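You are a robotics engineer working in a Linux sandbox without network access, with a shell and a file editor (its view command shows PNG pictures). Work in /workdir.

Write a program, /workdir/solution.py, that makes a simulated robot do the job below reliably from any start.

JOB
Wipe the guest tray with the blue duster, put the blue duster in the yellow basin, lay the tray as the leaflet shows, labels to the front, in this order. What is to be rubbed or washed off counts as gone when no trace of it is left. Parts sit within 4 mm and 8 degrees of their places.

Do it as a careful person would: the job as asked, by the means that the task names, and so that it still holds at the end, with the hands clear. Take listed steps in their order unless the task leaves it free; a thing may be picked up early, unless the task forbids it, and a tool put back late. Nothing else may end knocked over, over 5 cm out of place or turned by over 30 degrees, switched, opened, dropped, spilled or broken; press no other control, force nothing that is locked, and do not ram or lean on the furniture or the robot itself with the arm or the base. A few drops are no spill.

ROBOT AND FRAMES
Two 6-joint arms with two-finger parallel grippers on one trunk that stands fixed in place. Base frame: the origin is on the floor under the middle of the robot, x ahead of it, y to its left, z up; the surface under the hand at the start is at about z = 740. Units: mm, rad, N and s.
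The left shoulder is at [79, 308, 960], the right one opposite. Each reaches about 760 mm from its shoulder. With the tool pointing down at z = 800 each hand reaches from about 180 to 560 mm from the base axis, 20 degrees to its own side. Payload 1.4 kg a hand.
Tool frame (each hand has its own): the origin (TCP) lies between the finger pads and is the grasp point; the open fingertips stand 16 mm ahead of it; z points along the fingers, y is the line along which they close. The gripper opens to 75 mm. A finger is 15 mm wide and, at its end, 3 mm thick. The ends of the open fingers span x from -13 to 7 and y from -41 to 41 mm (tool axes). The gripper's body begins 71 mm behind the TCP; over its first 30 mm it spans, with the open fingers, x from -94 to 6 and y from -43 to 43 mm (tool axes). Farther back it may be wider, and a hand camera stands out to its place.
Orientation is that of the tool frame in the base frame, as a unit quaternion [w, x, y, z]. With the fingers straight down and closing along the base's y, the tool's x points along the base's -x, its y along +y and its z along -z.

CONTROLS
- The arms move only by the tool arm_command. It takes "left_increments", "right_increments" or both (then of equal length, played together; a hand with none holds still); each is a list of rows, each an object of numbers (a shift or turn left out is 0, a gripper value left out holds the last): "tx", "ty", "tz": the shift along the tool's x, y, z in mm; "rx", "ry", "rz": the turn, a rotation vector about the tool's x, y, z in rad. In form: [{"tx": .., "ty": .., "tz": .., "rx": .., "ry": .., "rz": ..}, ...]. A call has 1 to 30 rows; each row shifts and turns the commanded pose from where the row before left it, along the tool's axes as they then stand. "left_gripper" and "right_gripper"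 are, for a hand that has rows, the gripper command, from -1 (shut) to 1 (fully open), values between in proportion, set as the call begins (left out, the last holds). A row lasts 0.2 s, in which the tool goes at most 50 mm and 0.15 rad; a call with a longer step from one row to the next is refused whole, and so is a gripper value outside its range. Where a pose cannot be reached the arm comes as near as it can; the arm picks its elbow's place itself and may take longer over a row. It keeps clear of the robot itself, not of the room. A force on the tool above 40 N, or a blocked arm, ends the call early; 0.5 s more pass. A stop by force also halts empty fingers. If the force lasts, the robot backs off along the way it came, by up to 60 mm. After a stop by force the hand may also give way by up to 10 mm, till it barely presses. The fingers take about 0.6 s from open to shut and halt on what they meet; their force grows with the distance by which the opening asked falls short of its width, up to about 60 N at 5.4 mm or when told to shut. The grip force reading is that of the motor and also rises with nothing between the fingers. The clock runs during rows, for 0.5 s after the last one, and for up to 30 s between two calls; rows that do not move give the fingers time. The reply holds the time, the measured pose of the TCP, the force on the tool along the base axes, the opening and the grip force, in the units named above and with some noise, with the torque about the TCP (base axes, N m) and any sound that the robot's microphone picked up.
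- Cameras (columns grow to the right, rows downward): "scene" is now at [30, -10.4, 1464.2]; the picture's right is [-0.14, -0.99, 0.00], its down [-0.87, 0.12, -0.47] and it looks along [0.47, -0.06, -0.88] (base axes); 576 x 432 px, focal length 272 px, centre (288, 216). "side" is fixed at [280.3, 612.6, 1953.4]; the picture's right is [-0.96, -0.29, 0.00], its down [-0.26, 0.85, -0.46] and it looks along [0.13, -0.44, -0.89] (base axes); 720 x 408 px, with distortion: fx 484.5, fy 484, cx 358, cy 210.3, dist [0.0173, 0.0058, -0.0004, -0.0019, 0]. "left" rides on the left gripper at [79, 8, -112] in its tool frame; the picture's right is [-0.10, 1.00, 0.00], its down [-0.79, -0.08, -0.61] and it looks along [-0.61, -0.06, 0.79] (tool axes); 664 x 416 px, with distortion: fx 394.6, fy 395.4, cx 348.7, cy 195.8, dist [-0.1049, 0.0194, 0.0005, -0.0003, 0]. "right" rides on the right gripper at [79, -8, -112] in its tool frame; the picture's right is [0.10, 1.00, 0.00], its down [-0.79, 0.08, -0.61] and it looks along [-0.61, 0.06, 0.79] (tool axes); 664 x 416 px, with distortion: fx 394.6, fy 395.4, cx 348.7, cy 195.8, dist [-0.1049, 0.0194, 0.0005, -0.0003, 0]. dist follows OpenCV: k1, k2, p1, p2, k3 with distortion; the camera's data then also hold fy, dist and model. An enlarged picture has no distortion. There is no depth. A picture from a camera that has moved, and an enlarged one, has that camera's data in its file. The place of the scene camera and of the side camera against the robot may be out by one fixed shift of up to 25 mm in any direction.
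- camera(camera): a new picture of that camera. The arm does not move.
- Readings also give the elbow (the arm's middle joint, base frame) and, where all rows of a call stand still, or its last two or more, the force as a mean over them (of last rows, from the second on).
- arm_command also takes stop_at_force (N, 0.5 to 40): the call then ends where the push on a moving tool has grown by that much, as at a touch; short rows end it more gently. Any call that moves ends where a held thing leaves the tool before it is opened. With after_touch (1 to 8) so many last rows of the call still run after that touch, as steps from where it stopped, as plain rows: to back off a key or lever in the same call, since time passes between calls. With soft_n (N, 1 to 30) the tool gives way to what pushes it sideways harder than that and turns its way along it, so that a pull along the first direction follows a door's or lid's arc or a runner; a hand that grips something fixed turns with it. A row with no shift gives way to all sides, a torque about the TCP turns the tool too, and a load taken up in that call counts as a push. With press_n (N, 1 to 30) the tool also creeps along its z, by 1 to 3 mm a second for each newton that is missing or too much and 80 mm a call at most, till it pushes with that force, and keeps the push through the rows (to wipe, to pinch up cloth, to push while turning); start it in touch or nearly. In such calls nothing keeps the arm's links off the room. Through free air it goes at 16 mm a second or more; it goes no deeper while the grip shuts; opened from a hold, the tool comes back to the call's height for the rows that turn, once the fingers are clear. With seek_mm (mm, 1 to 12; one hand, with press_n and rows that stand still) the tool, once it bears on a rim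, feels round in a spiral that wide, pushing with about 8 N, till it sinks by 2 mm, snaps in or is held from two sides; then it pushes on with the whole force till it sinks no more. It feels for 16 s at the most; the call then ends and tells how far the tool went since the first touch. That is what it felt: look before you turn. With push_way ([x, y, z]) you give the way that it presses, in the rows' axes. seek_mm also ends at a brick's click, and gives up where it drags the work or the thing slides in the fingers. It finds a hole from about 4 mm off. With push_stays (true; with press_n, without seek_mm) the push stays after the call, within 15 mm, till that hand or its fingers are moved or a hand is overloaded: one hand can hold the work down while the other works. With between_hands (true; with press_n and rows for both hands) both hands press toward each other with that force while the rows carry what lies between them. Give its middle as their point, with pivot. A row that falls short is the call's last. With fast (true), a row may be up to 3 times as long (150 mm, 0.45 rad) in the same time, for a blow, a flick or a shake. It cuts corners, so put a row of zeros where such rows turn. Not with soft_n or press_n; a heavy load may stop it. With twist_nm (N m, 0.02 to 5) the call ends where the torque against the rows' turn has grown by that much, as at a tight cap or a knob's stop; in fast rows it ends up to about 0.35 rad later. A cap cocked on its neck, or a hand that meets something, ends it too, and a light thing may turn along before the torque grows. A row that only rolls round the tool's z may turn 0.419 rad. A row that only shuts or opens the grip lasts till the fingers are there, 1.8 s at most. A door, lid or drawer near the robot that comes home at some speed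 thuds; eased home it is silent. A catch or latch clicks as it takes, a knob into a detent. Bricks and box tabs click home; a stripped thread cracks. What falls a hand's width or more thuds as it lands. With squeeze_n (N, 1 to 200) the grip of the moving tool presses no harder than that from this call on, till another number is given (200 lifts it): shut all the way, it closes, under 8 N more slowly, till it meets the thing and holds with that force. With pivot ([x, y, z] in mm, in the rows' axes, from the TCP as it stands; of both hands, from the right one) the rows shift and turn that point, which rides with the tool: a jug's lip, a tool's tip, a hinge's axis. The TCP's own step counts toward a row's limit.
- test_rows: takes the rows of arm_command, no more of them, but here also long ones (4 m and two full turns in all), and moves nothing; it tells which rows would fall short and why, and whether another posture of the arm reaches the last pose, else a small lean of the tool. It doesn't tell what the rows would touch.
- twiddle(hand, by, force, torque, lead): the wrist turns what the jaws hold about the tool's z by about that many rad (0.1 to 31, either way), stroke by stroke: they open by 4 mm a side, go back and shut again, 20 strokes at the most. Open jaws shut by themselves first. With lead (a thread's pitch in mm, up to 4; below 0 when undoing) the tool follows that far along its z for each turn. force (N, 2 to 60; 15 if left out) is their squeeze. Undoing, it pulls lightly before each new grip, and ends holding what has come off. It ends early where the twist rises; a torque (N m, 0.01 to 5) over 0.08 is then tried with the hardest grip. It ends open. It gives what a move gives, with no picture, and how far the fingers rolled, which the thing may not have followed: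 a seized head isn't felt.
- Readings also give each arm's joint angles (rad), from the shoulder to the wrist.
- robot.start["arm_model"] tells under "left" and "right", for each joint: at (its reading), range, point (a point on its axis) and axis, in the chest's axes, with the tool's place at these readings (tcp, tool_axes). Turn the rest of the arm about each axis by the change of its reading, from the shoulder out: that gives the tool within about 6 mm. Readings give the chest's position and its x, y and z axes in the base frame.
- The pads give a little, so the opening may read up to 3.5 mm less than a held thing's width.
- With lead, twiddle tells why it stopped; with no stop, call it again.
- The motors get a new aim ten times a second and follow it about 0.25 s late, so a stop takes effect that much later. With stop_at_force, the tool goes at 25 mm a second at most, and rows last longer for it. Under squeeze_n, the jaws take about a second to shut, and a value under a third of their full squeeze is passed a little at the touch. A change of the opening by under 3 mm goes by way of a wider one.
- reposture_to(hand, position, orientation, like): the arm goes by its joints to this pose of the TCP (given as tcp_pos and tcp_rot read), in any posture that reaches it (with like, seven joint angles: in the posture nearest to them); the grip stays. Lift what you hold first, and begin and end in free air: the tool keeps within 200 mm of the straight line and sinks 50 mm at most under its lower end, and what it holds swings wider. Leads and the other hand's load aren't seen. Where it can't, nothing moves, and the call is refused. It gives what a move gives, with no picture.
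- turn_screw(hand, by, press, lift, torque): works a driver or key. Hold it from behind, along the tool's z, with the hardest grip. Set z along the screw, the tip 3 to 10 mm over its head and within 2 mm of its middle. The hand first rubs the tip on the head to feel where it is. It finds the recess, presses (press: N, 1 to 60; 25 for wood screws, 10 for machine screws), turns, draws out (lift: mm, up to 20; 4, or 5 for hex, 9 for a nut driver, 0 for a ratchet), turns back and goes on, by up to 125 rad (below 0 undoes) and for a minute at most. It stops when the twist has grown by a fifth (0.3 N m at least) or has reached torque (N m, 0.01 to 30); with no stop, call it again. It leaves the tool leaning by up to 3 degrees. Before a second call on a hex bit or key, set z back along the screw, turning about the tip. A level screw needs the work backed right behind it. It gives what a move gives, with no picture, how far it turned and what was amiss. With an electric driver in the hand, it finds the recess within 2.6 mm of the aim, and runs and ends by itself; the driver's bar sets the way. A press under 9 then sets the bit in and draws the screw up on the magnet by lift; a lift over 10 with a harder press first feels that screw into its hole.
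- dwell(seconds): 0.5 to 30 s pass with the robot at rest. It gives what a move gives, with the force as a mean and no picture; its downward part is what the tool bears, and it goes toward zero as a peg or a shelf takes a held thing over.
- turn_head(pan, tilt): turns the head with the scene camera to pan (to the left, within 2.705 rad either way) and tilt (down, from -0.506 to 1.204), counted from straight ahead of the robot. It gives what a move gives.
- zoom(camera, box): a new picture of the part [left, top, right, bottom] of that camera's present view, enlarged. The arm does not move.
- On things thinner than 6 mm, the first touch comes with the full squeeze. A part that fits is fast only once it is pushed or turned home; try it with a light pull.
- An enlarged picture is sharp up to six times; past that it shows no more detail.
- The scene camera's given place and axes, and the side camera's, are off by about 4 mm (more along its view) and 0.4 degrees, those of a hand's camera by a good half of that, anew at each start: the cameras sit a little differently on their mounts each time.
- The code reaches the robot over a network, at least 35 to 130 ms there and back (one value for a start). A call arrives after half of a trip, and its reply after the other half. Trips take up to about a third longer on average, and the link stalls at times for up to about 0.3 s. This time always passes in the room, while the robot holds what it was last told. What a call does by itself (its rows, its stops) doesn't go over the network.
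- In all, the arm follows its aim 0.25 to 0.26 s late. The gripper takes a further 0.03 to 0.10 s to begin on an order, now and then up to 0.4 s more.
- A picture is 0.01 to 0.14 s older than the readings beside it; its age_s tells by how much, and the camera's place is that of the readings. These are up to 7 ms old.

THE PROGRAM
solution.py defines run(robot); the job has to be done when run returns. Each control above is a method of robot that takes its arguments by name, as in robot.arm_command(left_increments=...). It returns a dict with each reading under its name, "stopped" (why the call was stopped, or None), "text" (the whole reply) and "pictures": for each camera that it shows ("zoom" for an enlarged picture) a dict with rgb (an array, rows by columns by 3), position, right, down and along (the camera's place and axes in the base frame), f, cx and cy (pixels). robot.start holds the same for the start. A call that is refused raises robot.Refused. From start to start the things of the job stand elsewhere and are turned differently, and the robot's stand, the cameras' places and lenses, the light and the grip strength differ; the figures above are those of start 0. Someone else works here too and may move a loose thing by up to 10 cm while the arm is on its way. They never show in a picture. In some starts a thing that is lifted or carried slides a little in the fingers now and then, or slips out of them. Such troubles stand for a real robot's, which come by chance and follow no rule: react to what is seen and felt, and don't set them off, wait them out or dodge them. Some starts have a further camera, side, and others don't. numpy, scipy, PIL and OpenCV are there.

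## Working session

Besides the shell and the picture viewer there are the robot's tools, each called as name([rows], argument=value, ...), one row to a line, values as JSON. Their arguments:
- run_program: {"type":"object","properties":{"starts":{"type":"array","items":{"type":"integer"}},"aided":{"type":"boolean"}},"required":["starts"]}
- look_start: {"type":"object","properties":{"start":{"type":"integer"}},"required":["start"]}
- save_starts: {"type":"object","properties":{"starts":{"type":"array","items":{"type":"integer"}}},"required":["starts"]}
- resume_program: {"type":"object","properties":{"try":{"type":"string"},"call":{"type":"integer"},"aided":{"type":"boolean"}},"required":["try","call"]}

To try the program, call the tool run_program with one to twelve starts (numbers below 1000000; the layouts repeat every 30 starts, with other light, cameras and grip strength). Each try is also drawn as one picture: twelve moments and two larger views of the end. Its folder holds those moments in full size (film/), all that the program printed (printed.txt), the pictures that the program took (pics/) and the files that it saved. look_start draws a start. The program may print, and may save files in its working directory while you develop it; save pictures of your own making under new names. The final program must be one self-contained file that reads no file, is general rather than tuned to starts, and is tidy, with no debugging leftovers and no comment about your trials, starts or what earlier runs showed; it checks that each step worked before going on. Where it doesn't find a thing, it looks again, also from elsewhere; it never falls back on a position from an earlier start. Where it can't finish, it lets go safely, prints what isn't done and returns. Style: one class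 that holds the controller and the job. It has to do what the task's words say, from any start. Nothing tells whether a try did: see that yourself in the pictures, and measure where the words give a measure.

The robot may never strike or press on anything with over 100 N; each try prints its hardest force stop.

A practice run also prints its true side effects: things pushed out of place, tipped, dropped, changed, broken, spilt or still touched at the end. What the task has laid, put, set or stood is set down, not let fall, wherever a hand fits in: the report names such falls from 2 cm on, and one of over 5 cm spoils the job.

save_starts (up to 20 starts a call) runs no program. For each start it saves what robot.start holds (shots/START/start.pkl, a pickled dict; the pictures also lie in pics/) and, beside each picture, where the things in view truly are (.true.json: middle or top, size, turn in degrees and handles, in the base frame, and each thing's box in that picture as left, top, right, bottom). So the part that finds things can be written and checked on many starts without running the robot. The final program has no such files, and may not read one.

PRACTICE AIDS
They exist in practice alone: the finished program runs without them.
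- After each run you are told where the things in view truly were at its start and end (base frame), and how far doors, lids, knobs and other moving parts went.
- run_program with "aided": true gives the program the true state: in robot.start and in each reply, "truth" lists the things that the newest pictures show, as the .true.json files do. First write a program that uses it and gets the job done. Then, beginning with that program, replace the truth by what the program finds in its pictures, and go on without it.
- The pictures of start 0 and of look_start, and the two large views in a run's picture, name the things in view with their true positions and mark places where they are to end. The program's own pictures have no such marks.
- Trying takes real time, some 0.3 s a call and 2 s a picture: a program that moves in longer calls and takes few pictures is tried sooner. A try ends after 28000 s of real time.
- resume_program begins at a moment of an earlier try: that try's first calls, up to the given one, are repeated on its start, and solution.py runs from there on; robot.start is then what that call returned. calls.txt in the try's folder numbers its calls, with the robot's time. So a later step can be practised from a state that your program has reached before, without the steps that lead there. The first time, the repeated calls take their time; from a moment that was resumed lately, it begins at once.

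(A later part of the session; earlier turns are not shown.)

```bash
cd /workdir; cat dev/ctl.py; cat dev/ctl_job.py
```

```text
# ---------------------------------------------------------------- the controller

ROW_KEYS = ("tx", "ty", "tz", "rx", "ry", "rz")
TRAY_DOUBT = 0.3


def tolerances(sideways, height, lean, turn):
    """Weights under which a miss by one of these amounts counts as one."""
    return np.diag(1 / np.array([sideways, sideways, height, lean, lean, turn]))


class GuestTray:
    """Controls the two arms and the cameras, and does the job with them."""

    def __init__(self, robot):
        self.robot = robot
        self.arms = [make_arm(name, robot.start) for name in SIDES]
        self.things = make_things()
        self.tray, self.leaflet, self.basin, self.duster = (self.things[row[0]] for row in FIXTURES)
        self.parts = [self.things[row[0]] for row in LAYOUT]
        self.head = self.region = self.wiped = None
        self.disturbed = False

    def standing(self, *without):
        """The things whose places are known and that no hand holds."""
        without = [id(thing) for thing in (*without, *(arm.held for arm in self.arms))]
        return [thing for thing in self.things.values() if thing.T is not None and id(thing) not in without]

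    def obstacles(self, *without):
        return self.standing(*without) + [PLATE]

    # ------------------------------------------------------------ moving

    def note(self, reply):
        for arm in self.arms:
            note_joints(arm, read_joints(reply, arm.name))
            arm.gap = reply[arm.name + "_finger_gap"]
        return reply

    def send(self, arm, poses, opening=None, **options):
        """Commands a run of poses, one row each, and tells whether the arm was let finish it."""
        rows = []
        for T in poses:
            for step in tool_line(arm.command, T, 48.0, 0.145):
                rows.append(dict(zip(ROW_KEYS, row_between(arm.command, step).tolist())))
                arm.command = step
        if opening is not None:
            arm.opening = float(np.clip(opening, 0, FULL_OPENING))
            options[arm.name + "_gripper"] = 2 * arm.opening / FULL_OPENING - 1
        for first in range(0, len(rows), 30):
            options[arm.name + "_increments"] = rows[first:first + 30]
            reply = self.note(self.robot.arm_command(**options))
            if reply["stopped"] or "out of reach" in reply["text"]:
                break
        else:
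            if np.linalg.norm(arm.command[:3, 3] - tool_pose(arm.side, arm.q)[:3, 3]) < 35:
                return True
        arm.command, arm.in_step = tool_pose(arm.side, arm.q + arm.sag), False
        return False

    def get_in_step(self, arm):
        """Makes the commanded pose known again, and bends the elbow if it has come too straight."""
        q = arm.q + SAG + max(JOINT_LOW[2] - arm.q[2], 0) * np.array([0, -0.9, 1.5, -0.6, 0, 0])
        T = tool_pose(arm.side, q)
        x, y, z, w = Rotation.from_matrix(T[:3, :3]).as_quat().tolist()
        try:
            self.note(self.robot.reposture_to(hand=arm.name, position=T[:3, 3].tolist(), orientation=[w, x, y, z],
                                              like=robot_joints(arm.side, q).tolist()))
            arm.command, arm.in_step, arm.sag = T, True, SAG.copy()
        except self.robot.Refused:
            arm.command = tool_pose(arm.side, arm.q + SAG)

    def follow(self, arm, legs, speed=180.0, free=True, **options):
        """Moves along paths of readings, one after another. In free air it has to arrive, and learns the sag."""
        steps = [arm.q[None]]
        for leg in legs:
            if len(leg) and np.abs(leg - steps[-1][-1]).max() > 0.0015:
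                steps.append(paced(arm.side, np.vstack([steps[-1][-1], leg]), speed))
        aims, way = aims_for(arm, np.vstack(steps[1:] or steps))
        finished = self.send(arm, tool_pose(arm.side, aims), **options)
        goal, reached = true_tool(arm, np.array([steps[-1][-1], arm.q]))
        if free and np.linalg.norm((goal - reached)[:3, 3]) > 13:
            if not slackened(arm):
                arm.balked.append(goal)
            return False
        if finished and free and arm.in_step:
            arm.sag += 0.25 * np.abs(way) * np.clip(aims[-1] - way * FRICTION - arm.sag - arm.q, -0.012, 0.012)
        return finished

    def line(self, arm, T, speed=90.0, **options):
        """Moves the tool straight towards a pose, as far as the arm reaches."""
        return self.follow(arm, [reachable_part(arm, tool_line(true_tool(arm), T, 8.0, 0.05))], speed, **options)

    def lower(self, arm, T, speed=90.0, **options):
        """Moves the tool to above a pose, at about its present height, and then straight down to it."""
        q = readings_for(arm, T, JOINT_LOW[2] - 0.03)
        return self.follow(arm, [ascent(arm, q, underside(arm, arm.q) - 12)[::-1]], speed, **options)

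    def rise(self, arm, level=CLEAR_HEIGHT):
        """Lifts the hand and its load straight up, above a level."""
        if underside(arm, arm.q) < level - 3:
            self.follow(arm, [ascent(arm, arm.q, level)], 110.0, free=False)
        if not arm.in_step:
            self.get_in_step(arm)

    def travel(self, arm, goal, **options):
        """Takes the arm, over all things, to these readings; the other arm makes way first."""
        if goal is None or not np.isfinite(goal).all():
            return False
        for other in self.arms:
            if other is not arm:
                self.park(other)
        if not arm.in_step:
            self.rise(arm)
        out = self.parking_way(arm)[::-1] if arm.parked else arm.q[None]
        arm.parked = False
        up, over, down = route(arm, out[-1], goal, self.obstacles())
        legs = [np.vstack([out, up]), over, down]
        return self.follow(arm, [np.vstack(legs[:2]), down] if len(out) > 1 else legs, **options)

    @staticmethod
    def parking_way(arm):
        """Out of the head's view, with the arm drawn in while it passes the side."""
        return np.array([TUCKED - [0.6, 0, 0, 0, 0, 0], TUCKED, PARKED]) * [arm.side, 1, 1, 1, 1, 1]

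    def park(self, arm):
        """Takes an empty hand aside. What the other arm does may change the command that it holds there."""
        for _ in range(3):
            if not arm.parked and not arm.held:
                if not arm.in_step:
                    self.rise(arm)
                way = self.parking_way(arm)
                up, over, down = route(arm, arm.q, way[0], self.obstacles())
                arm.parked = self.follow(arm, [up, np.vstack([over, down, way])], 210.0)
                arm.in_step = False

    def settle(self, arm, goal, point, weights, tries=4):
        """Moves the fewest joints till the weighted miss, at a point of the tool, is below one."""
        for attempt in range(tries):
            tool = true_tool(arm)
            at = apply(tool, point)
            miss = weights @ np.r_[apply(goal, point) - at, between(tool, goal)[3:]]
            if np.linalg.norm(miss) < 1:
                return attempt
            step = least_joints(weights @ joint_rates(arm.side, arm.q, at), miss)
            step *= 0.12 / max(np.abs(step).max(), 0.12)
            if not self.follow(arm, [np.clip(arm.q + step, JOINT_LOW, JOINT_HIGH)[None]], 60.0):
                break
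        return tries

    def set_fingers(self, arm, opening, **options):
        self.send(arm, [arm.command] * 2, opening, **options)

    # ------------------------------------------------------------ seeing

    def overview(self, points=None):
        """An enlarged picture from the head, put together from tiles, of these points or the table."""
        size, tile = np.array(self.head.rgb.shape[1::-1]), np.array([144, 108])
        low, high = np.array([0, 45]), np.array([size[0], 369])
        if points is not None:
            pixels = np.clip(project(self.head, points)[0], 0, size)
            low, high = pixels.min(0), pixels.max(0)
        counts = np.maximum(np.ceil((high - low) / tile), 1).astype(int)
        corner = np.clip((low + high - counts * tile) // 2, 0, size - counts * tile).astype(int)
        boxes = [[np.r_[corner + tile * (i, j), corner + tile * (i + 1, j + 1)].tolist() for i in range(counts[0])]
                 for j in range(counts[1])]
        tiles = [[self.robot.zoom(camera="scene", box=each)["pictures"]["zoom"] for each in row] for row in boxes]
        rgb = np.vstack([np.hstack([picture["rgb"] for picture in row]) for row in tiles])
        return make_view({**tiles[0][0], "rgb": rgb}, self.head.T)

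    def look(self, arm, sought=None):
        """A picture from the hand. It is placed by the things in it, and corrects their poses in turn.

        Its clarity tells, by name, how well each thing in view showed. If one is plainly not there,
        the table counts as disturbed until the next survey.
        """
        rows, columns = self.robot.start["pictures"][arm.name]["rgb"].shape[:2]
        view = make_view(self.robot.zoom(camera=arm.name, box=[0, 0, columns, rows])["pictures"]["zoom"], None)
        view.blinds.append(Record(T=true_tool(arm), shape=hand_shape(arm.gap)))
        view.screens, view.clarity = self.standing() + view.blinds, {}
        if arm.held is not None:
            view.screens.append(Record(T=true_tool(arm) @ arm.grip, shape=arm.held.shape))
        landmarks = self.standing(self.duster, self.leaflet)
        view.agreement = locate_camera(arm, view, landmarks)
        for thing, own in zip(landmarks, view.agreement.each):
            outlook = view.T[:3, 3] - middle_of(thing)
            if own.count > 20 and (thing is sought or outlook[2] > 0.3 * np.linalg.norm(outlook)):
                view.clarity[thing.name] = self.update(view, thing, own, thing is sought)
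                if view.clarity[thing.name] < 0.25 and own.count > 45 and arm.calibrated and thing.alarms < 2:
                    thing.alarms += 1
                    self.disturbed = True
        return view

    def update(self, view, thing, own, sought):
        """Takes over a thing's own fit, or a wider one if that is better; tells how clearly the thing showed."""
        shape, placed = thing.shape, view.agreement.placed
        clear = own.support > 0.55 * shape.crisp
        if thing is not self.tray and clear and placed:
            self.correct(thing, own.T @ inv(thing.T), max(own.doubt, 0.6))
        plain = own.count > 45 and not any(arm.held for arm in self.arms)
        weak = not clear and (sought or plain) or sought and own.support < 0.85 and shape.radius > 90
        if thing is not self.tray and weak and (placed or view.agreement.count < 2 * own.count):
            wider = refit(view, thing, view.screens, 7.0)
            if (wider.count > 0.7 * own.count and wider.support > 0.75 * shape.crisp
                    and outweighs(wider, own, shape, 0.03)):
                self.correct(thing, wider.motion, 2.5)
                own = wider
        if sought and placed and thing.lost_at and thing.holder:
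            free = fit_free(view, thing, view.screens, 6.0)
            if free.support > 0.65 * shape.crisp and outweighs(free, own, shape, 0 if leans(thing.T) else 0.12):
                self.correct(thing, free.motion, 2.5)
                own = free
            if own.support > 0.55 * shape.crisp and other_way_up(view, thing, view.screens):
                thing.T = thing.T @ overturned(shape)
        return own.support / shape.crisp

    def calibrate(self, arm):
        """Looks at the tray with the wrist turned in several ways, to learn the arm's errors."""
        places = apply(self.tray.T, [[x, y, 0] for x in (-130, 0, 130) for y in (-80, 0, 80)])
        place = min(places, key=lambda place: abs(radius_from(arm, place) - 340) - place[0] / 4)
        for _ in range(0 if arm.calibrated else 2):
            good = 0
            for tilt, spin in ((0.0, 1.2), (0.45, 0.0), (0.0, -1.2)):
                swing = np.arctan2(place[1] - 300 * arm.side, place[0] - 60)
                tool = pose(rz(swing) @ ry(np.pi - tilt) @ rz(spin), place)
                self.travel(arm, viewpoint(arm, place, self.obstacles(), tool))
                good += self.look(arm).agreement.support > 0.48
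            if good == 3:
                break
            self.survey()
        arm.calibrated = True

    def riders(self, thing):
        """The parts that sit in their places in a thing."""
        return [part for part in self.parts if part.holder is thing and part.T is not None and thing.T is not None
                and not any(part is arm.held for arm in self.arms)
                and np.linalg.norm(part.T[:3, 3] - home_pose(part)[:3, 3]) < 15]

    def correct(self, thing, motion, doubt):
        """Moves what is known of a thing's pose, and that of all that sits in it."""
        for rider in self.riders(thing):
            self.correct(rider, motion, max(rider.doubt, doubt))
        thing.T, thing.doubt = squared(motion @ thing.T), TRAY_DOUBT if thing is self.tray else doubt

    def unsettle(self, thing, doubt=2.0):
        """Notes that a thing, and all that sits in it, may have been moved a little."""
        if thing is not self.tray and thing.T is not None:
            self.correct(thing, np.eye(4), max(thing.doubt, doubt))

    def read(self, view, thing, screens):
        read_label(view, thing, screens, thing.shape is BOTTLE and self.in_place(thing, 4.0) and label_known(thing))

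    def sight(self, arm, thing, doubt=3.0):
        """Looks at a standing thing from the hand; if it is in view but does not show, forgets its pose."""
        self.unsettle(thing, doubt)
        view = self.look(arm, thing)
        clarity = duster_share(view, thing) if thing is self.duster else view.clarity.get(thing.name)
        if clarity is not None and clarity < 0.5:
            thing.missed_at.append(middle_of(thing))
            forget(thing)
        elif clarity is not None:
            self.read(view, thing, view.screens)
        return thing.T is not None

    def visit(self, thing, **options):
        """Takes the nearer hand to where it sees a thing, and looks at it."""
        arm = nearest(self.arms, middle_of(thing))
        self.calibrate(arm)
        return (thing.T is not None and self.travel(arm, viewpoint(arm, middle_of(thing), self.obstacles(), **options))
                and self.sight(arm, thing))

    def first_survey(self):
        """Turns the head to the table, corrects its camera by the tray, and finds everything."""
        for arm in self.arms:
            self.park(arm)
        for pan in (0.1 + 0.4 * self.robot.start["head pan, tilt"][0], 0.0, 0.35, -0.3):
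            self.robot.turn_head(pan=pan, tilt=1.05)
            picture = self.robot.camera(camera="scene")["pictures"]["scene"]
            self.head = make_view(picture, given_pose(picture))
            view = self.overview()
            find_tray(view, colour_maps(view), self.tray)
            if self.tray.T is not None:
                self.head.T, self.tray.doubt = view.T, TRAY_DOUBT
                find_leaflet(view, self.leaflet)
                self.survey(view)
                outlines = [apply(thing.T, thing.shape.skin[:, :3]) for thing in self.standing(self.leaflet)]
                self.region = ConvexHull(np.vstack(outlines)[:, :2]).equations
                self.search()
                return True
        return False

    def survey(self, view=None):
        """Checks from the head that everything is where it is thought to be, and finds what is not."""
        if view is None:
            for arm in self.arms:
                self.park(arm)
            view = self.overview()
        for arm in (arm for arm in self.arms if arm.held):
            view.blinds += [Record(T=np.eye(4), shape=arm_shape(arm.side, true_joints(arm))),
                            Record(T=true_tool(arm), shape=hand_shape(arm.gap)),
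                            Record(T=true_tool(arm) @ arm.grip, shape=arm.held.shape)]
        self.disturbed = False
        for thing in self.standing(self.duster):
            self.check(view, thing)
        for part in self.missing(self.parts):
            if part.tries and part.holder.T is not None:
                self.confirm(view, part, home_pose(part))
        self.find_missing(view, SEARCH_AREA)
        for part in self.parts:
            if part.tries and part.T is not None and upright(part.T) and self.missing([part.holder]):
                below = flat(*part.T[:2, 3], support_level(middle_of(part), self.standing()), heading(part.T))
                if self.confirm(view, part.holder, below @ inv(flat(*part.spot, 0))):
                    part.T = shifted(below, part.holder.shape.floor * UP)
        if not any(arm.held is self.duster for arm in self.arms):
            self.duster.T = find_duster(view, self.standing())
        return view

    def confirm(self, view, thing, T):
        """Gives a missing thing the pose at which it is suspected, if the picture bears that out."""
        result = fit_level(view, Record(shape=thing.shape, T=T), self.standing() + view.blinds, 2.0)
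        if result.count > 25 and result.support > 0.75 * thing.shape.crisp:
            thing.T, thing.doubt = result.motion @ T, 2.5
        return thing.T is not None

    def check(self, view, thing):
        """Compares a thing's pose with the head's picture, which is less exact than one from a hand."""
        screens = self.standing() + view.blinds
        result = refit(view, thing, screens, 0.7 if thing is self.tray else 2.5)
        if result.count < 25:
            return
        if result.support > (0.85 if thing is self.tray else 0.55) * thing.shape.crisp:
            self.read(Record(**{**vars(view), "T": inv(result.motion) @ view.T}), thing, screens)
            change = between(thing.T, result.motion @ thing.T)
            moved = np.linalg.norm(change[:3]) + abs(change[5]) * thing.shape.radius / 2
            if moved > (1.2 if thing is self.tray else 4.0):
                self.correct(thing, result.motion, 2.5)
            elif moved > 2.0:
                self.unsettle(thing)
        elif thing is self.tray:
            self.follow_tray(view, result)
        elif thing.shape is LEAFLET:
            find_leaflet(view, thing)
        else:
            forget(thing)

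    def follow_tray(self, view, unmoved):
        """Finds the tray anew, and takes that over if it shows better there than in the fit where it was."""
        trial = Record(shape=TRAY, T=None)
        find_tray(Record(**vars(view)), colour_maps(view), trial)
        result = trial.T is not None and fit_level(view, trial, self.standing(self.tray) + view.blinds, 1.5)
        if result and outweighs(result, unmoved, TRAY, 0.08):
            T = result.motion @ trial.T
            turn = wrap(heading(T) - heading(self.tray.T), np.pi)
            self.correct(self.tray, flat(*T[:3, 3], heading(self.tray.T) + turn) @ inv(self.tray.T), 2.5)

    def missing(self, things):
        return [thing for thing in things if thing.T is None and not any(thing is arm.held for arm in self.arms)]

    def find_missing(self, view, area):
        maps = self.missing([self.basin] + self.parts) and colour_maps(view, self.standing() + view.blinds)
        for sought in (self.missing([self.basin]), self.missing(self.parts)):
            find(view, maps, sought, self.standing() if self.duster_in_basin() else self.standing(self.duster), area)
            for thing in (thing for thing in sought if thing.T is not None):
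                read_label(view, thing, self.standing() + view.blinds)

    def search(self):
        """Looks from the hands for what the head has not found: where it was, in the shadows, elsewhere."""
        sought = [thing for thing in self.missing([self.basin] + self.parts) if thing.searches < 3]
        for thing in sought:
            thing.searches += 1
            if thing.last is not None:
                thing.T = thing.last
                self.visit(thing, outlooks=(250 * UP,))
        places = places_within(self.region, 110, 25) + 8 * UP
        places = places[(clearance(places[:, None], 0.0, self.obstacles()) > 5)
                        & (np.minimum(*(radius_from(arm, places) for arm in self.arms)) < 760)]
        hidden_by_parts, hidden_by_leaflet = (
            ~unobstructed(self.head.T[:3, 3], places, np.zeros(len(places)), screens)
            for screens in (self.standing(self.leaflet), self.standing(*self.parts)))
        unseen = 0.03 + hidden_by_parts + 0.1 * hidden_by_leaflet
        for place in (place for thing in self.missing(sought) for place in thing.lost_at):
            unseen *= 1 + 20 * np.exp(-((places - place)[:, :2] ** 2).sum(1) / 80 ** 2)
        near = np.linalg.norm(places[:, None] - places, axis=-1) < 150
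        for _ in range(12):
            if not self.missing(sought):
                break
            k = np.argmax(near @ unseen)
            arm = nearest(self.arms, places[k])
            self.calibrate(arm)
            if self.travel(arm, viewpoint(arm, places[k], self.obstacles())):
                view = self.look(arm)
                self.find_missing(view, places[k, :2, None] + [-220, 220])
                unseen[near[k] & in_frame(view, project(view, places)[0], 30)
                       & unobstructed(view.T[:3, 3], places, np.zeros(len(places)), view.screens)] = 0
            unseen[near[k]] *= 0.3

    # ------------------------------------------------------------ the job

    def work(self):
        """Does those steps of the job, in their order, that have not been done yet."""
        if (self.region is not None or self.first_survey()) and self.basin.T is not None:
            if self.wiped is None:
                self.wiped = self.wipe()
            if self.duster_in_basin() or self.stow_duster():
                self.lay_tray()

    def clear_hands(self):
        """Sets down what the hands hold, and takes them aside."""
        for arm in self.arms:
            if self.still_holds(arm):
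                self.give_back(arm)
        for arm in self.arms:
            self.park(arm)

    def attempt(self, step):
        """Tells whether a step ran to its end. After one that broke off, arms and table are checked anew."""
        try:
            step()
        except Exception as trouble:
            print(f"The step '{step.__name__}' broke off: {trouble!r}")
            for arm in self.arms:
                arm.command, arm.in_step = tool_pose(arm.side, arm.q + arm.sag), False
            self.disturbed = True
            return False
        return True

    def left_undone(self):
        if self.tray.T is None:
            return ["everything, as the tray was not found"]
        steps = [("wiping the tray", self.wiped), ("putting the duster in the basin", self.duster_in_basin())]
        steps += [(f"laying the {part.name}", self.in_place(part, 3.0 if self.covered(part) else 1.6))
                  for part in self.parts]
        return [step for step, done in steps if not done]

    def run(self):
        for _ in range(4):
            ended = self.attempt(self.work)
            self.attempt(self.clear_hands)
            if ended:
                break
        undone = self.left_undone()
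        print("Not done: " + ", ".join(undone) if undone else "Done: tray wiped, duster in the basin, tray laid.")


def run(robot):
    GuestTray(robot).run()
```

```bash
cd /workdir; cat dev/plan.py
```

```text
# ---------------------------------------------------------------- planning

PAD = np.array([-3.0, 0.0, 8.0])
LENS_AXIS = np.array([-0.61, 0.0, 0.79])
PARKED = np.array([2.35, 0.3, 1.6, 1.24, 0.0, 0.0])
TUCKED = np.array([1.9, -0.1, 1.8, 1.44, 0.0, 0.0])
CLEAR_HEIGHT = TABLE + 125
REGRASP_COST = 3.0

# The way of a thing's leading corner into a close-fitting place: how far it is short of its side of
# the place, the share of the play that it takes up there, its depth, and the share of the lean.
ENTRY = ((5, 0, -5, 1), (3, 0, 0, 1), (0, 0.8, 4.5, 1), (0, 0.8, 9, 0.9), (0, 0.8, 13, 0.4), (0, 0, 17, 0))


def clearance(points, radii, obstacles):
    """The least gap between each set of spheres and the obstacles, up to 40 mm."""
    gaps = np.full(points.shape[:-1], 40.0)
    radii = np.broadcast_to(radii, gaps.shape)
    for thing in obstacles:
        offset = points - middle_of(thing)
        near = np.einsum("...i,...i", offset, offset) < (thing.shape.radius + radii + 40) ** 2
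        for body in thing.shape.solids if near.any() else ():
            gaps[near] = np.minimum(gaps[near], distance(points[near], body, thing.T) - radii[near])
    return gaps.min(-1)


def grasps(thing):
    """Ways to take a thing: poses of the tool, widths between the pads, and costs."""
    tools, widths, costs = [], [], []
    for place in thing.shape.pinches:
        R = place.ways[:, None] @ ry(np.radians(np.arange(0, 360, 5)))
        poses = thing.T @ pose(R, place.points[:, None] - R @ PAD).reshape(-1, 4, 4)
        tools.append(poses[(poses[:, 2, 2] < -0.42) & (np.abs(poses[:, 2, 1]) < (0.75 if leans(thing.T) else 0.12))])
        widths += [place.width] * len(tools[-1])
        costs += list(place.cost + 2 * np.abs(tools[-1][:, 2, 1]))
    return np.vstack(tools), np.array(widths), np.array(costs)


def strained(arm, tools, widths, costs):
    """Grasps near these that are askew, and their poses once the thing has yielded to the fingers."""
    rng = np.random.default_rng(0)
    nearer = shifted(tools, 0.16 * towards(arm, tools[:, :3, 3]))
    promise = (tools[:, 2, 2] < -0.5) * (joint_room(readings_for(arm, nearer)) > 0) + 1e-3
    chosen = rng.choice(len(tools), 40000, p=promise / promise.sum())
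    pitch, yaw, skew, high, aside = rng.uniform(-1, 1, (5, len(chosen)))
    tools, yaw, skew, high, aside = tools[chosen], 0.45 * yaw ** 3, 0.5 * skew ** 5, 8 * high ** 2, 6 * aside ** 3
    places = apply(tools, PAD) + high[:, None] * UP + aside[:, None] * tools[:, :3, 0]
    square = tools[:, :3, :3] @ ry(0.045 * pitch)
    askew = rz(yaw) @ Rotation.from_rotvec(np.cross(tools[:, :3, 1], UP) * skew[:, None]).as_matrix() @ square
    costs = costs[chosen] + 1 + 6 * np.abs(yaw) + 10 * np.abs(skew) + high / 6 + np.abs(aside) / 4
    return pose(askew, places - askew @ PAD), pose(square, places - square @ PAD), widths[chosen], costs


def balk_costs(arm, tools):
    """What it costs that the arm has failed to get to poses like these, or to the same higher up."""
    return sum(2.5 * np.exp(-((tools - T)[:, :2, 3] ** 2).sum(1) / 40 ** 2
                            - ((tools - T)[:, :3, :3] ** 2).sum((1, 2)) / 0.42 ** 2) for T in arm.balked)


def reach_costs(arm, tools, rise, least=0.02):
    """How awkward these poses are for the arm, which also has to get that far above them."""
    room = np.minimum(*(joint_room(readings_for(arm, shifted(tools, z * UP))) for z in (0, rise)))
    tilt = np.arccos(np.clip(-tools[:, 2, 2], -1, 1))
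    balked = balk_costs(arm, tools)
    costs = 1.5 * tilt ** 2 + 1.5 * np.clip(1 - room / 0.25, 0, 1) ** 2 + balked
    return np.where((room > least) & (tilt < 1.17 - least) & (balked < 4), costs, np.inf)


def room_costs(arm, tools, widths, margins, obstacles, thing, ample=14.0, least=1.0):
    """How tight it is for the open hand around a thing at these poses, and the openings that suit.

    The margins rise; an opening suits only if the fingers can pass through all narrower ones.
    """
    q, costs, openings, blocked = readings_for(arm, tools), [], [], False
    obstacles = [other for other in obstacles if other is not PLATE]
    for margin, cost in margins:
        opening = np.minimum(widths + margin, FULL_OPENING)
        points, radii = arm_spheres(arm.side, q, tools, opening)
        gap, own = clearance(points, radii, obstacles), body_gap(arm.side, q, opening)
        over_table = points[..., 2] - radii - TABLE
        blocked |= (gap < least) | (over_table.min(1) < least + 0.5) | (clearance(points, radii, thing) < 0.5)
        blocked |= own < -2
        gap = np.minimum(gap, over_table[:, radii > 8].min(1))
        cost += 2.0 * np.clip(1 - gap / ample, 0, 1) ** 2 + 0.7 * np.maximum(4 - gap, 0) + np.maximum(9 - own, 0) / 2
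        costs.append(np.where(blocked, np.inf, cost))
        openings.append(opening)
    best = np.argmin(costs, 0), np.arange(len(tools))
    return np.array(costs)[best], np.array(openings)[best]


def sight_costs(arm, tools, point, obstacles):
    """What it costs at these poses that something stands between the hand's camera and a point."""
    rays = apply(tools, arm.mount[:3, 3]) - point
    return 1.5 * (clearance(point + np.linspace(0.15, 0.7, 8)[:, None] * rays[:, None], 0.0, obstacles) < 3)


def low_things(obstacles):
    return [thing for thing in obstacles if thing is not PLATE and thing.shape is not LEAFLET]


def hover_height(T, shape, obstacles):
    """How far above the pose T a thing is safely clear of all low things next to that place."""
    points = apply(T, shape.skin[:, :3])
    tops = [top_of(other.shape, other.T) for other in low_things(obstacles) if clearance(points, 0.0, [other]) < 20]
    return max(tops + [points[:, 2].min()]) - points[:, 2].min() + 18


def pick_options(arm, thing, obstacles, askew=False):
    """The best grasps, square or askew, that this arm can take a thing with."""
    tools, widths, costs = grasps(thing)
    square = tools
    if askew and len(tools):
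        tools, square, widths, costs = strained(arm, tools, widths, costs)
    tips = apply(tools, hand_points(widths + 8)[:, HAND_SPHERES[:, 2] > 0])[..., 2].min(1) - 1.5
    rise = np.maximum(lowest(thing.shape, thing.T) + np.where(widths < 10, 7.0, 3.5) - tips, 0)
    tools, square = shifted(tools, rise[:, None] * UP), shifted(square, rise[:, None] * UP)
    costs = np.where(rise < 10, costs + rise / 6, np.inf)
    costs += reach_costs(arm, tools, 40.0)
    close = np.flatnonzero(np.isfinite(costs) & (tools[:, 0, 3] < 260))
    costs[close[body_gap(arm.side, readings_for(arm, tools[close]), widths[close] + 8) < -2]] = np.inf
    order = np.argsort(costs)[:np.isfinite(costs).sum()]
    openings, itself = np.zeros(len(costs)), [] if thing.shape is DUSTER else [thing]
    for batch in np.array_split(order, len(order) // 500 + 1)[:6]:
        tight, openings[batch] = room_costs(arm, tools[batch], widths[batch], ((8, 2), (14, 0.5), (24, 0)),
                                            obstacles, itself)
        costs[batch] += tight
        chosen = np.flatnonzero(np.isfinite(costs) & (openings > 0))
        if len(chosen) > 150:
            break
    return Record(tools=tools[chosen], grips=inv(square[chosen]) @ thing.T, widths=widths[chosen],
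                  openings=openings[chosen], costs=costs[chosen], leeway=0.0, deep=leans(thing.T))


def move_with(arm, picks, k, **more):
    return Record(arm=arm, tool=picks.tools[k], grip=picks.grips[k], width=picks.widths[k],
                  opening=picks.openings[k], **more)


def best_place(arm, shape, picks, targets, obstacles, final):
    """The cheapest of these grasps and target poses, or nothing; a grasp once taken gets more leeway.

    A final place needs a good view. Where the fingers have no room, the thing is let go a little above.
    """
    drops = 2.5 * final + 3 * np.arange(4 if picks.deep or final and shape is SOAP else 1)
    pick, target, drop = (k.ravel() for k in np.indices((len(picks.costs), len(targets), len(drops))))
    tools = shifted(targets[target] @ inv(picks.grips)[pick], drops[drop, None] * UP)
    grazing = np.clip(0.55 + tools[:, 2, :3] @ LENS_AXIS, 0, 1)
    if final:
        grazing = 25 * np.clip(0.66 + tools[:, 2, :3] @ LENS_AXIS, 0, 1) if shape.lead else 5 * grazing
    costs = picks.costs[pick] + grazing + drop * (1.5 if shape.lead else 0.4)
    costs += reach_costs(arm, tools, hover_height(targets[0], shape, obstacles), 0.03 - 0.04 * picks.leeway)
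    order = np.argsort(costs)[:np.isfinite(costs).sum()]
    best = None
    for batch in np.array_split(order, len(order) // 120 + 1)[:16]:
        if not len(batch) or best and best.cost < costs[batch[0]] + 0.3:
            break
        tight, openings = room_costs(arm, tools[batch], picks.widths[pick[batch]], ((6, 0.6), (12, 0.2), (20, 0)),
                                     obstacles, [], least=1.5 - 3 * picks.leeway)
        if final and shape.lead:
            tight += sight_costs(arm, tools[batch], targets[0, :3, 3] + 35 * UP, obstacles)
        k = np.argmin(costs[batch] + tight)
        if costs[batch[k]] + tight[k] < (best.cost if best else np.inf):
            best = move_with(arm, picks, pick[batch[k]], cost=costs[batch[k]] + tight[k], release=openings[k],
                             target=targets[target[batch[k]]], drop=drops[drop[batch[k]]],
                             kind="lay" if final else "set aside")
    return best


def entry(lead, side, depth):
    """The poses, counted from its seat, that take a thing into a place of this depth by one side."""
    corner, way, lean = lead.corner * side[:3], lead.way * side[:3], lead.lean * side[:3] * side[3]
    return np.array([twist(np.r_[(taken * lead.play - short) * side[3] * way + max(depth - deep, 2.5) * UP,
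                                 share * np.cross(UP, lean)], corner) for short, taken, deep, share in ENTRY])


def entries(arm, target, depth, obstacles):
    """The entries that the arm can make with what it holds, the easiest first."""
    found = []
    for side in ((x, y, 0, scale) for x in (-1, 1) for y in (-1, 1) for scale in (1, 0.6, 0.1)):
        poses = entry(arm.held.shape.lead, np.array(side), depth)
        tools = target @ poses @ inv(arm.grip)
        cost = reach_costs(arm, tools, 0.0, -0.03).max() + 6 * (1 - side[3])
        if np.isfinite(cost):
            gap = clearance(*arm_spheres(arm.side, readings_for(arm, tools), tools, arm.gap), obstacles).min()
            found.append((cost + max(6 - gap, 0) / 2, poses))
    return [poses for _, poses in sorted(found, key=lambda option: option[0])]


def cheapest(moves):
    return min((move for move in moves if move), key=lambda move: move.cost, default=None)


def towards(arm, places):
    """The level way from these places to an arm's shoulder."""
    return ([60, 300 * arm.side, 0] - places) * [1, 1, 0]


def radius_from(arm, places):
    return np.linalg.norm(towards(arm, places), axis=-1)


def nearest(arms, place):
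    return min(arms, key=lambda arm: radius_from(arm, place))


def places_within(region, margin, step):
    """Places on the table that lie within a convex region, grown by a margin."""
    places = level_grid(SEARCH_AREA, step, TABLE).reshape(-1, 3)
    return places[(places[:, :2] @ region[:, :2].T + region[:, 2] < margin).all(1)]


def free_spots(giver, taker, shape, obstacles, region):
    """Roomy places on the table or the tray where one arm can leave a thing for another, or itself."""
    places = places_within(region, -10 - shape.radius / 5, 15)
    around = np.r_[[[0, 0, 12]], 25 * rz(np.arange(8) * np.pi / 4)[:, :, 0] + 30 * UP,
                   70 * rz(np.arange(8) * np.pi / 4)[:, :, 0] + 60 * UP]
    costs = sum(np.clip(1 - clearance(places[:, None] + point, 0.0, obstacles) / 30, 0, 1) for point in around) / 2
    for arm, far in ((giver, 450), (taker, 400)):
        costs += (np.maximum(radius_from(arm, places) - far, 0) + np.maximum(260 - radius_from(arm, places), 0)) / 80
    spots = []
    while len(spots) < 8 and np.isfinite(costs.min()):
        place = places[costs.argmin()]
        costs[np.linalg.norm(places - place, axis=1) < 20 + shape.radius / 3] = np.inf
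        spots.append(np.r_[place[:2], support_level(place, obstacles)])
    return spots


def stages_at(spot, shape, rest, obstacles):
    """The poses in which a thing can lie at a spot in this way, well apart from all else."""
    poses = flat(*spot, np.arange(24) * np.pi / 12) @ rest
    points = apply(poses, shape.skin[:, :3])
    points[..., 2] = np.maximum(points[..., 2], TABLE + 16)
    return poses[clearance(points, 0.0, obstacles) > 10]


def plan_lay(options, shape, targets, obstacles):
    return cheapest(best_place(arm, shape, picks, targets, obstacles, True) for arm, picks in options)


def onward_cost(arms, spot, staged, targets, obstacles):
    """What it costs to lay a thing from where it is staged; failing that, how far it is from upright."""
    options = [(arm, pick_options(arm, staged, obstacles)) for arm in arms]
    move = plan_lay(options, staged.shape, targets, obstacles)
    if move:
        return move.cost
    better = [stages_at(spot, staged.shape, rest, obstacles) for rest in staged.shape.rests
              if rest[2, 2] > staged.T[2, 2] + 0.5]
    righting = cheapest(best_place(arm, staged.shape, picks, stages, obstacles, False)
                        for arm, picks in options for stages in better if len(stages))
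    return 65 - 40 * staged.T[2, 2] + (min(righting.cost, 20) if righting else 25)


def plan_aside(arms, giver, picks, thing, targets, obstacles, region, rival=np.inf):
    """A move that sets a thing down where it can be taken anew and laid, if that beats the rival.

    A thing that has tumbled may need several such moves, each of which leaves it better placed.
    """
    spots = free_spots(giver, nearest(arms, targets[0, :3, 3]), thing.shape, obstacles, region)
    best = None
    rests = thing.shape.rests + [rest @ pose(rz(np.pi)) for rest in thing.shape.rests if abs(rest[2, 2]) < 0.5]
    for rest in (rest for rest in rests if rest[2, 2] > thing.T[2, 2] - 0.5
                 and (upright(rest) or rest[2, :3] @ thing.T[2, :3] > -0.5)):
        budget = 14 if rival > 20 or upright(rest) else 0
        for spot in spots:
            stages = stages_at(spot, thing.shape, rest, obstacles)
            for _ in range(4 if upright(rest) else 8):
                move = len(stages) and budget and best_place(giver, thing.shape, picks, stages, obstacles, False)
                if not move or move.cost + REGRASP_COST + 1 > rival:
                    break
                staged = Record(shape=thing.shape, T=move.target)
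                move.cost += REGRASP_COST + onward_cost(arms, spot, staged, targets, obstacles)
                if move.cost < rival:
                    best, rival = move, move.cost
                stages, budget = stages[np.linalg.norm(stages - move.target, axis=(1, 2)) > 0.6], budget - 1
    return best


def plan_move(arms, thing, targets, obstacles, region, ready=True):
    """The next move of a standing thing towards one of the targets; if it is not ready for them, aside."""
    for askew in (False, True):
        options = [(arm, pick_options(arm, thing, obstacles, askew)) for arm in arms]
        giver, picks = min(options, key=lambda option: option[1].costs.min(initial=np.inf))
        easiest = picks.costs.min(initial=np.inf)
        if easiest > 5 and not askew and (move := plan_hook(nearest(arms, middle_of(thing)), thing, obstacles)):
            return move
        direct = plan_lay(options, thing.shape, targets, obstacles) if ready and not askew else None
        rival = direct.cost if direct else np.inf
        if rival < easiest + REGRASP_COST + 1:
            return direct
        if len(picks.costs):
            return plan_aside(arms, giver, picks, thing, targets, obstacles, region, rival) or direct
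    return None


def free_ways(arm, thing, obstacles):
    """The ways in which a low thing that is far from the arm can slide nearer, the best first."""
    if top_of(thing.shape, thing.T) > TABLE + 42 or radius_from(arm, middle_of(thing)) < 530:
        return []
    inward = unit(towards(arm, middle_of(thing)))
    ways = [length * rz(angle) @ inward for length in (90, 50) for angle in (0, -0.4, 0.4, -0.8, 0.8)]
    skin, shares = apply(thing.T, thing.shape.skin[:, :3]) + 3 * UP, np.linspace(0.15, 1, 6)[:, None, None]
    return [way for way in ways if clearance(skin + shares * way, 0.0, obstacles).min() > 8]


def plan_hook(arm, thing, obstacles, load=None):
    """A move that reaches behind or into a thing and drags it nearer, with the shut fingers or a load."""
    if load is None:
        end, width = hand_points(0.0)[HAND_SPHERES[:, 2] > -15], 0.0
        tilts, spins = np.arange(0.2, 0.95, 0.12), np.arange(-1.6, 1.7, 0.8)
    else:
        end, width = apply(load.grip, load.shape.skin[::2, :3]), load.width
        tilts, spins = np.arange(0.5, 1.15, 0.08), [0]
    for way in free_ways(arm, thing, obstacles):
        moves = []
        for R in (rz(np.arctan2(-way[1], -way[0])) @ ry(np.pi - tilt) @ rz(spin) for tilt in tilts for spin in spins):
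            points = end @ R.T
            over_middle = np.r_[middle_of(thing)[:2], TABLE + 9] - points[points[:, 2].argmin()]
            places = over_middle - np.outer(range(0, 120, 5), unit(way))
            place = places[np.argmax(clearance(places[:, None] + points, 2.0, [thing]) > 0)]
            tools = pose(R, place + np.linspace(0, 1, 5)[:, None] * way)
            cost = reach_costs(arm, tools, 30.0).max()
            if np.isfinite(cost) and clearance(apply(tools, end), 0.0, obstacles).min() > 8:
                cost += room_costs(arm, tools, np.full(5, width), ((0, 0),), obstacles, [], least=3.0)[0].max()
                if np.isfinite(cost):
                    moves.append(Record(arm=arm, tool=tools[0], way=way, cost=cost, kind="hook"))
        if moves:
            return cheapest(moves)
    return None


def plan_borrow(arm, thing, helper, obstacles):
    """A move that takes a long part in such a way that the arm can hook a far thing with it."""
    picks = pick_options(arm, helper, obstacles + [thing])
    for k in np.argsort(picks.costs + apply(picks.grips, [0, 0, 0])[:, 2] / -20)[:24:2]:
        if plan_hook(arm, thing, obstacles, Record(shape=helper.shape, grip=picks.grips[k], width=picks.widths[k])):
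            return move_with(arm, picks, k, kind="borrow")
    return None


def plan_nudge(arms, thing, targets, obstacles):
    """A move that slides a holder, with what sits in it, to the target that is nearest to it."""
    target = min(targets, key=lambda T: np.linalg.norm(between(thing.T, T)[3:]))
    move = plan_lay([(arm, pick_options(arm, thing, obstacles)) for arm in arms], thing.shape, target[None], obstacles)
    if move:
        move.kind = "nudge"
    return move


def viewpoint(arm, point, obstacles, tool=None, outlooks=(380 * UP,)):
    """Readings at which the hand is above all things and its camera sees a point, or nothing.

    They are near to those of a tool pose, if that is given; else the camera is near to an outlook,
    which is counted from the point.
    """
    swing = np.arctan2(point[1] - 300 * arm.side, point[0] - 60)
    R = [rz(swing + turn) @ ry(np.pi - tilt) for tilt in (-0.3, 0, 0.3, 0.6) for turn in np.arange(-2, 2.1, 0.5)]
    if tool is not None:
        R += [rot(share * np.cross(tool[:3, 2], -UP) + turn * UP) @ tool[:3, :3]
              for share in (0, 0.3, 0.6, 1.0) for turn in (0, -0.4, 0.4, -0.9, 0.9)]
    R = np.array(R)
    seen = arm.mount[:3, 3] + np.outer([190, 230, 270, 310, 350, 400, 460], [-0.39, 0.0, 0.92])
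    tools = pose(R[:, None], point - np.einsum("rij,dj->rdi", R, seen)).reshape(-1, 4, 4)
    q = readings_for(arm, tools)
    tools, q = tools[joint_room(q) > 0.04], q[joint_room(q) > 0.04]
    if not len(q):
        return None
    if tool is None:
        costs = np.linalg.norm(apply(tools, arm.mount[:3, 3])[:, None] - point - outlooks, axis=-1).min(1) / 60
    else:
        costs = (np.linalg.norm(np.nan_to_num(q - readings_for(arm, tool)), axis=1)
                 + np.linalg.norm(tools[:, :3, 3] - point, axis=1) / 100)
    points, radii = arm_spheres(arm.side, q, tools, arm.gap)
    costs += 4 * np.maximum(0.8 - q[:, 2], 0) + np.maximum(CLEAR_HEIGHT - (points[..., 2] - radii).min(1), 0) / 8
    gaps = np.minimum(clearance(points, radii, obstacles), body_gap(arm.side, q, FULL_OPENING) + 8)
    return q[np.argmin(costs + balk_costs(arm, tools) + np.maximum(20 - gaps, 0))]


def plan_rub(arm, places, obstacles):
    """The cheapest turn of the tool in which the shut hand can pass over all these places."""
    swing = np.arctan2(places[:, 1].mean() - 300 * arm.side, places[:, 0].mean() - 60)
    best = Record(cost=np.inf)
    for tilt in np.arange(-0.3, 0.95, 0.15):
        for spin in np.arange(-1.6, 1.7, 0.4):
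            tools = pose(rz(swing) @ ry(np.pi - tilt) @ rz(spin), places)
            cost = reach_costs(arm, tools, 30.0).max() + 0.1 * abs(spin)
            if cost < best.cost:
                cost += room_costs(arm, tools, np.full(len(tools), 10.0), ((0, 0),), obstacles, [], 28.0)[0].max()
                best = min(best, Record(cost=cost, R=tools[0, :3, :3]), key=lambda option: option.cost)
    return best


def moving_spheres(arm, q):
    """The spheres of an arm at these readings, with what it holds."""
    tool = true_tool(arm, q)
    points, radii = arm_spheres(arm.side, q, tool, arm.gap)
    if arm.held is None:
        return points, radii
    skin = apply(arm.grip, arm.held.shape.skin[::2, :3])
    return np.concatenate([points, apply(tool, skin)], -2), np.r_[radii, np.ones(len(skin))]


def underside(arm, q):
    points, radii = moving_spheres(arm, q)
    return (points[..., 2] - radii).min(-1)


def reachable_part(arm, tools, least_elbow=JOINT_LOW[2] - 0.03):
    """The readings for a run of poses, as far as the arm can follow it."""
    path = readings_for(arm, tools, least_elbow)
    return path[np.cumsum(joint_room(path + [0, 0, 0.1, 0, 0, 0]) < 0) == 0]


def raised(arm, path, level=CLEAR_HEIGHT):
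    """The path with the arm lifted at the shoulder wherever the hand or its load is below the level."""
    path = path.copy()
    for _ in range(3):
        lever = radius_from(arm, true_tool(arm, path)[:, :3, 3])
        path[:, 1] -= np.maximum(level - underside(arm, path), 0) / np.maximum(lever, 200)
    return path


def ascent(arm, q, level=CLEAR_HEIGHT):
    """A path from these readings as straight up as can be, until hand and load are above the level."""
    tool = true_tool(arm, q)
    height = max(level - underside(arm, q), 0)
    upward = tool_line(tool, shifted(tool, height * UP), 10.0, 0.1)
    path = np.vstack([q, reachable_part(arm, upward, np.clip(q[2], JOINT_LOW[2], 0.7))])
    return np.vstack([path, raised(arm, path[-1:], level)])


def route(arm, start, goal, obstacles):
    """A path of readings that goes up, over all low things and round the tall ones, and down."""
    level = max([CLEAR_HEIGHT] + [top_of(thing.shape, thing.T) + 15 for thing in low_things(obstacles)])
    up, down = ascent(arm, start, level), ascent(arm, goal, level)[::-1]
    start, goal = up[-1], down[0]
    ends = clearance(*moving_spheres(arm, np.array([start, goal])), obstacles).min()
    first, last = (np.r_[q[0], TUCKED[1:5], q[5]] for q in (start, goal))
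    paths, gaps = [], []
    for stops in ([], [(start + last) / 2], [(first + goal) / 2], [first], [last], [first, last]):
        stops = [start] + stops + [goal]
        paths.append(raised(arm, np.vstack([joint_line(a, b, int(np.abs(b - a).max() / 0.05) + 1)
                                            for a, b in zip(stops, stops[1:])]), level))
        gaps.append(clearance(*moving_spheres(arm, paths[-1]), obstacles).min())
        if gaps[-1] > min(25, ends - 2):
            break
    return up, paths[np.argmax(gaps)], down


def paced(side, path, speed):
    """The path, after its first point, in steps of one row each that start and end gently."""
    tools = tool_pose(side, path)
    turns = Rotation.from_matrix(tools[1:, :3, :3] @ np.swapaxes(tools[:-1, :3, :3], 1, 2)).magnitude()
    lengths = np.max([np.linalg.norm(np.diff(tools[:, :3, 3], axis=0), axis=1), 330 * turns,
                      330 * np.abs(np.diff(path, axis=0)).max(1)], axis=0)
    gone = np.r_[0, np.cumsum(lengths + 1e-6)]
    count = int(gone[-1] / (0.2 * speed) + 1.8)
    steps = np.minimum(np.minimum(np.arange(count), np.arange(count)[::-1]) + 1, 2)
    marks = gone[-1] * np.cumsum(steps) / steps.sum()
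    return np.array([np.interp(marks, gone, column) for column in path.T]).T


def aims_for(arm, path):
    """What to command so that the soft joints follow a path: each that moves is led by its friction."""
    anchor, way, aims = arm.q, np.zeros(6), []
    for q in path:
        moves = np.abs(q - anchor) > 0.0015
        way, anchor = np.where(moves, np.sign(q - anchor), way), np.where(moves, q, anchor)
        aims.append(anchor + arm.sag + way * (FRICTION + BACKLASH) + np.abs(way) * arm.play)
    return np.clip(aims, JOINT_LOW - 0.03, JOINT_HIGH + 0.03), way
```

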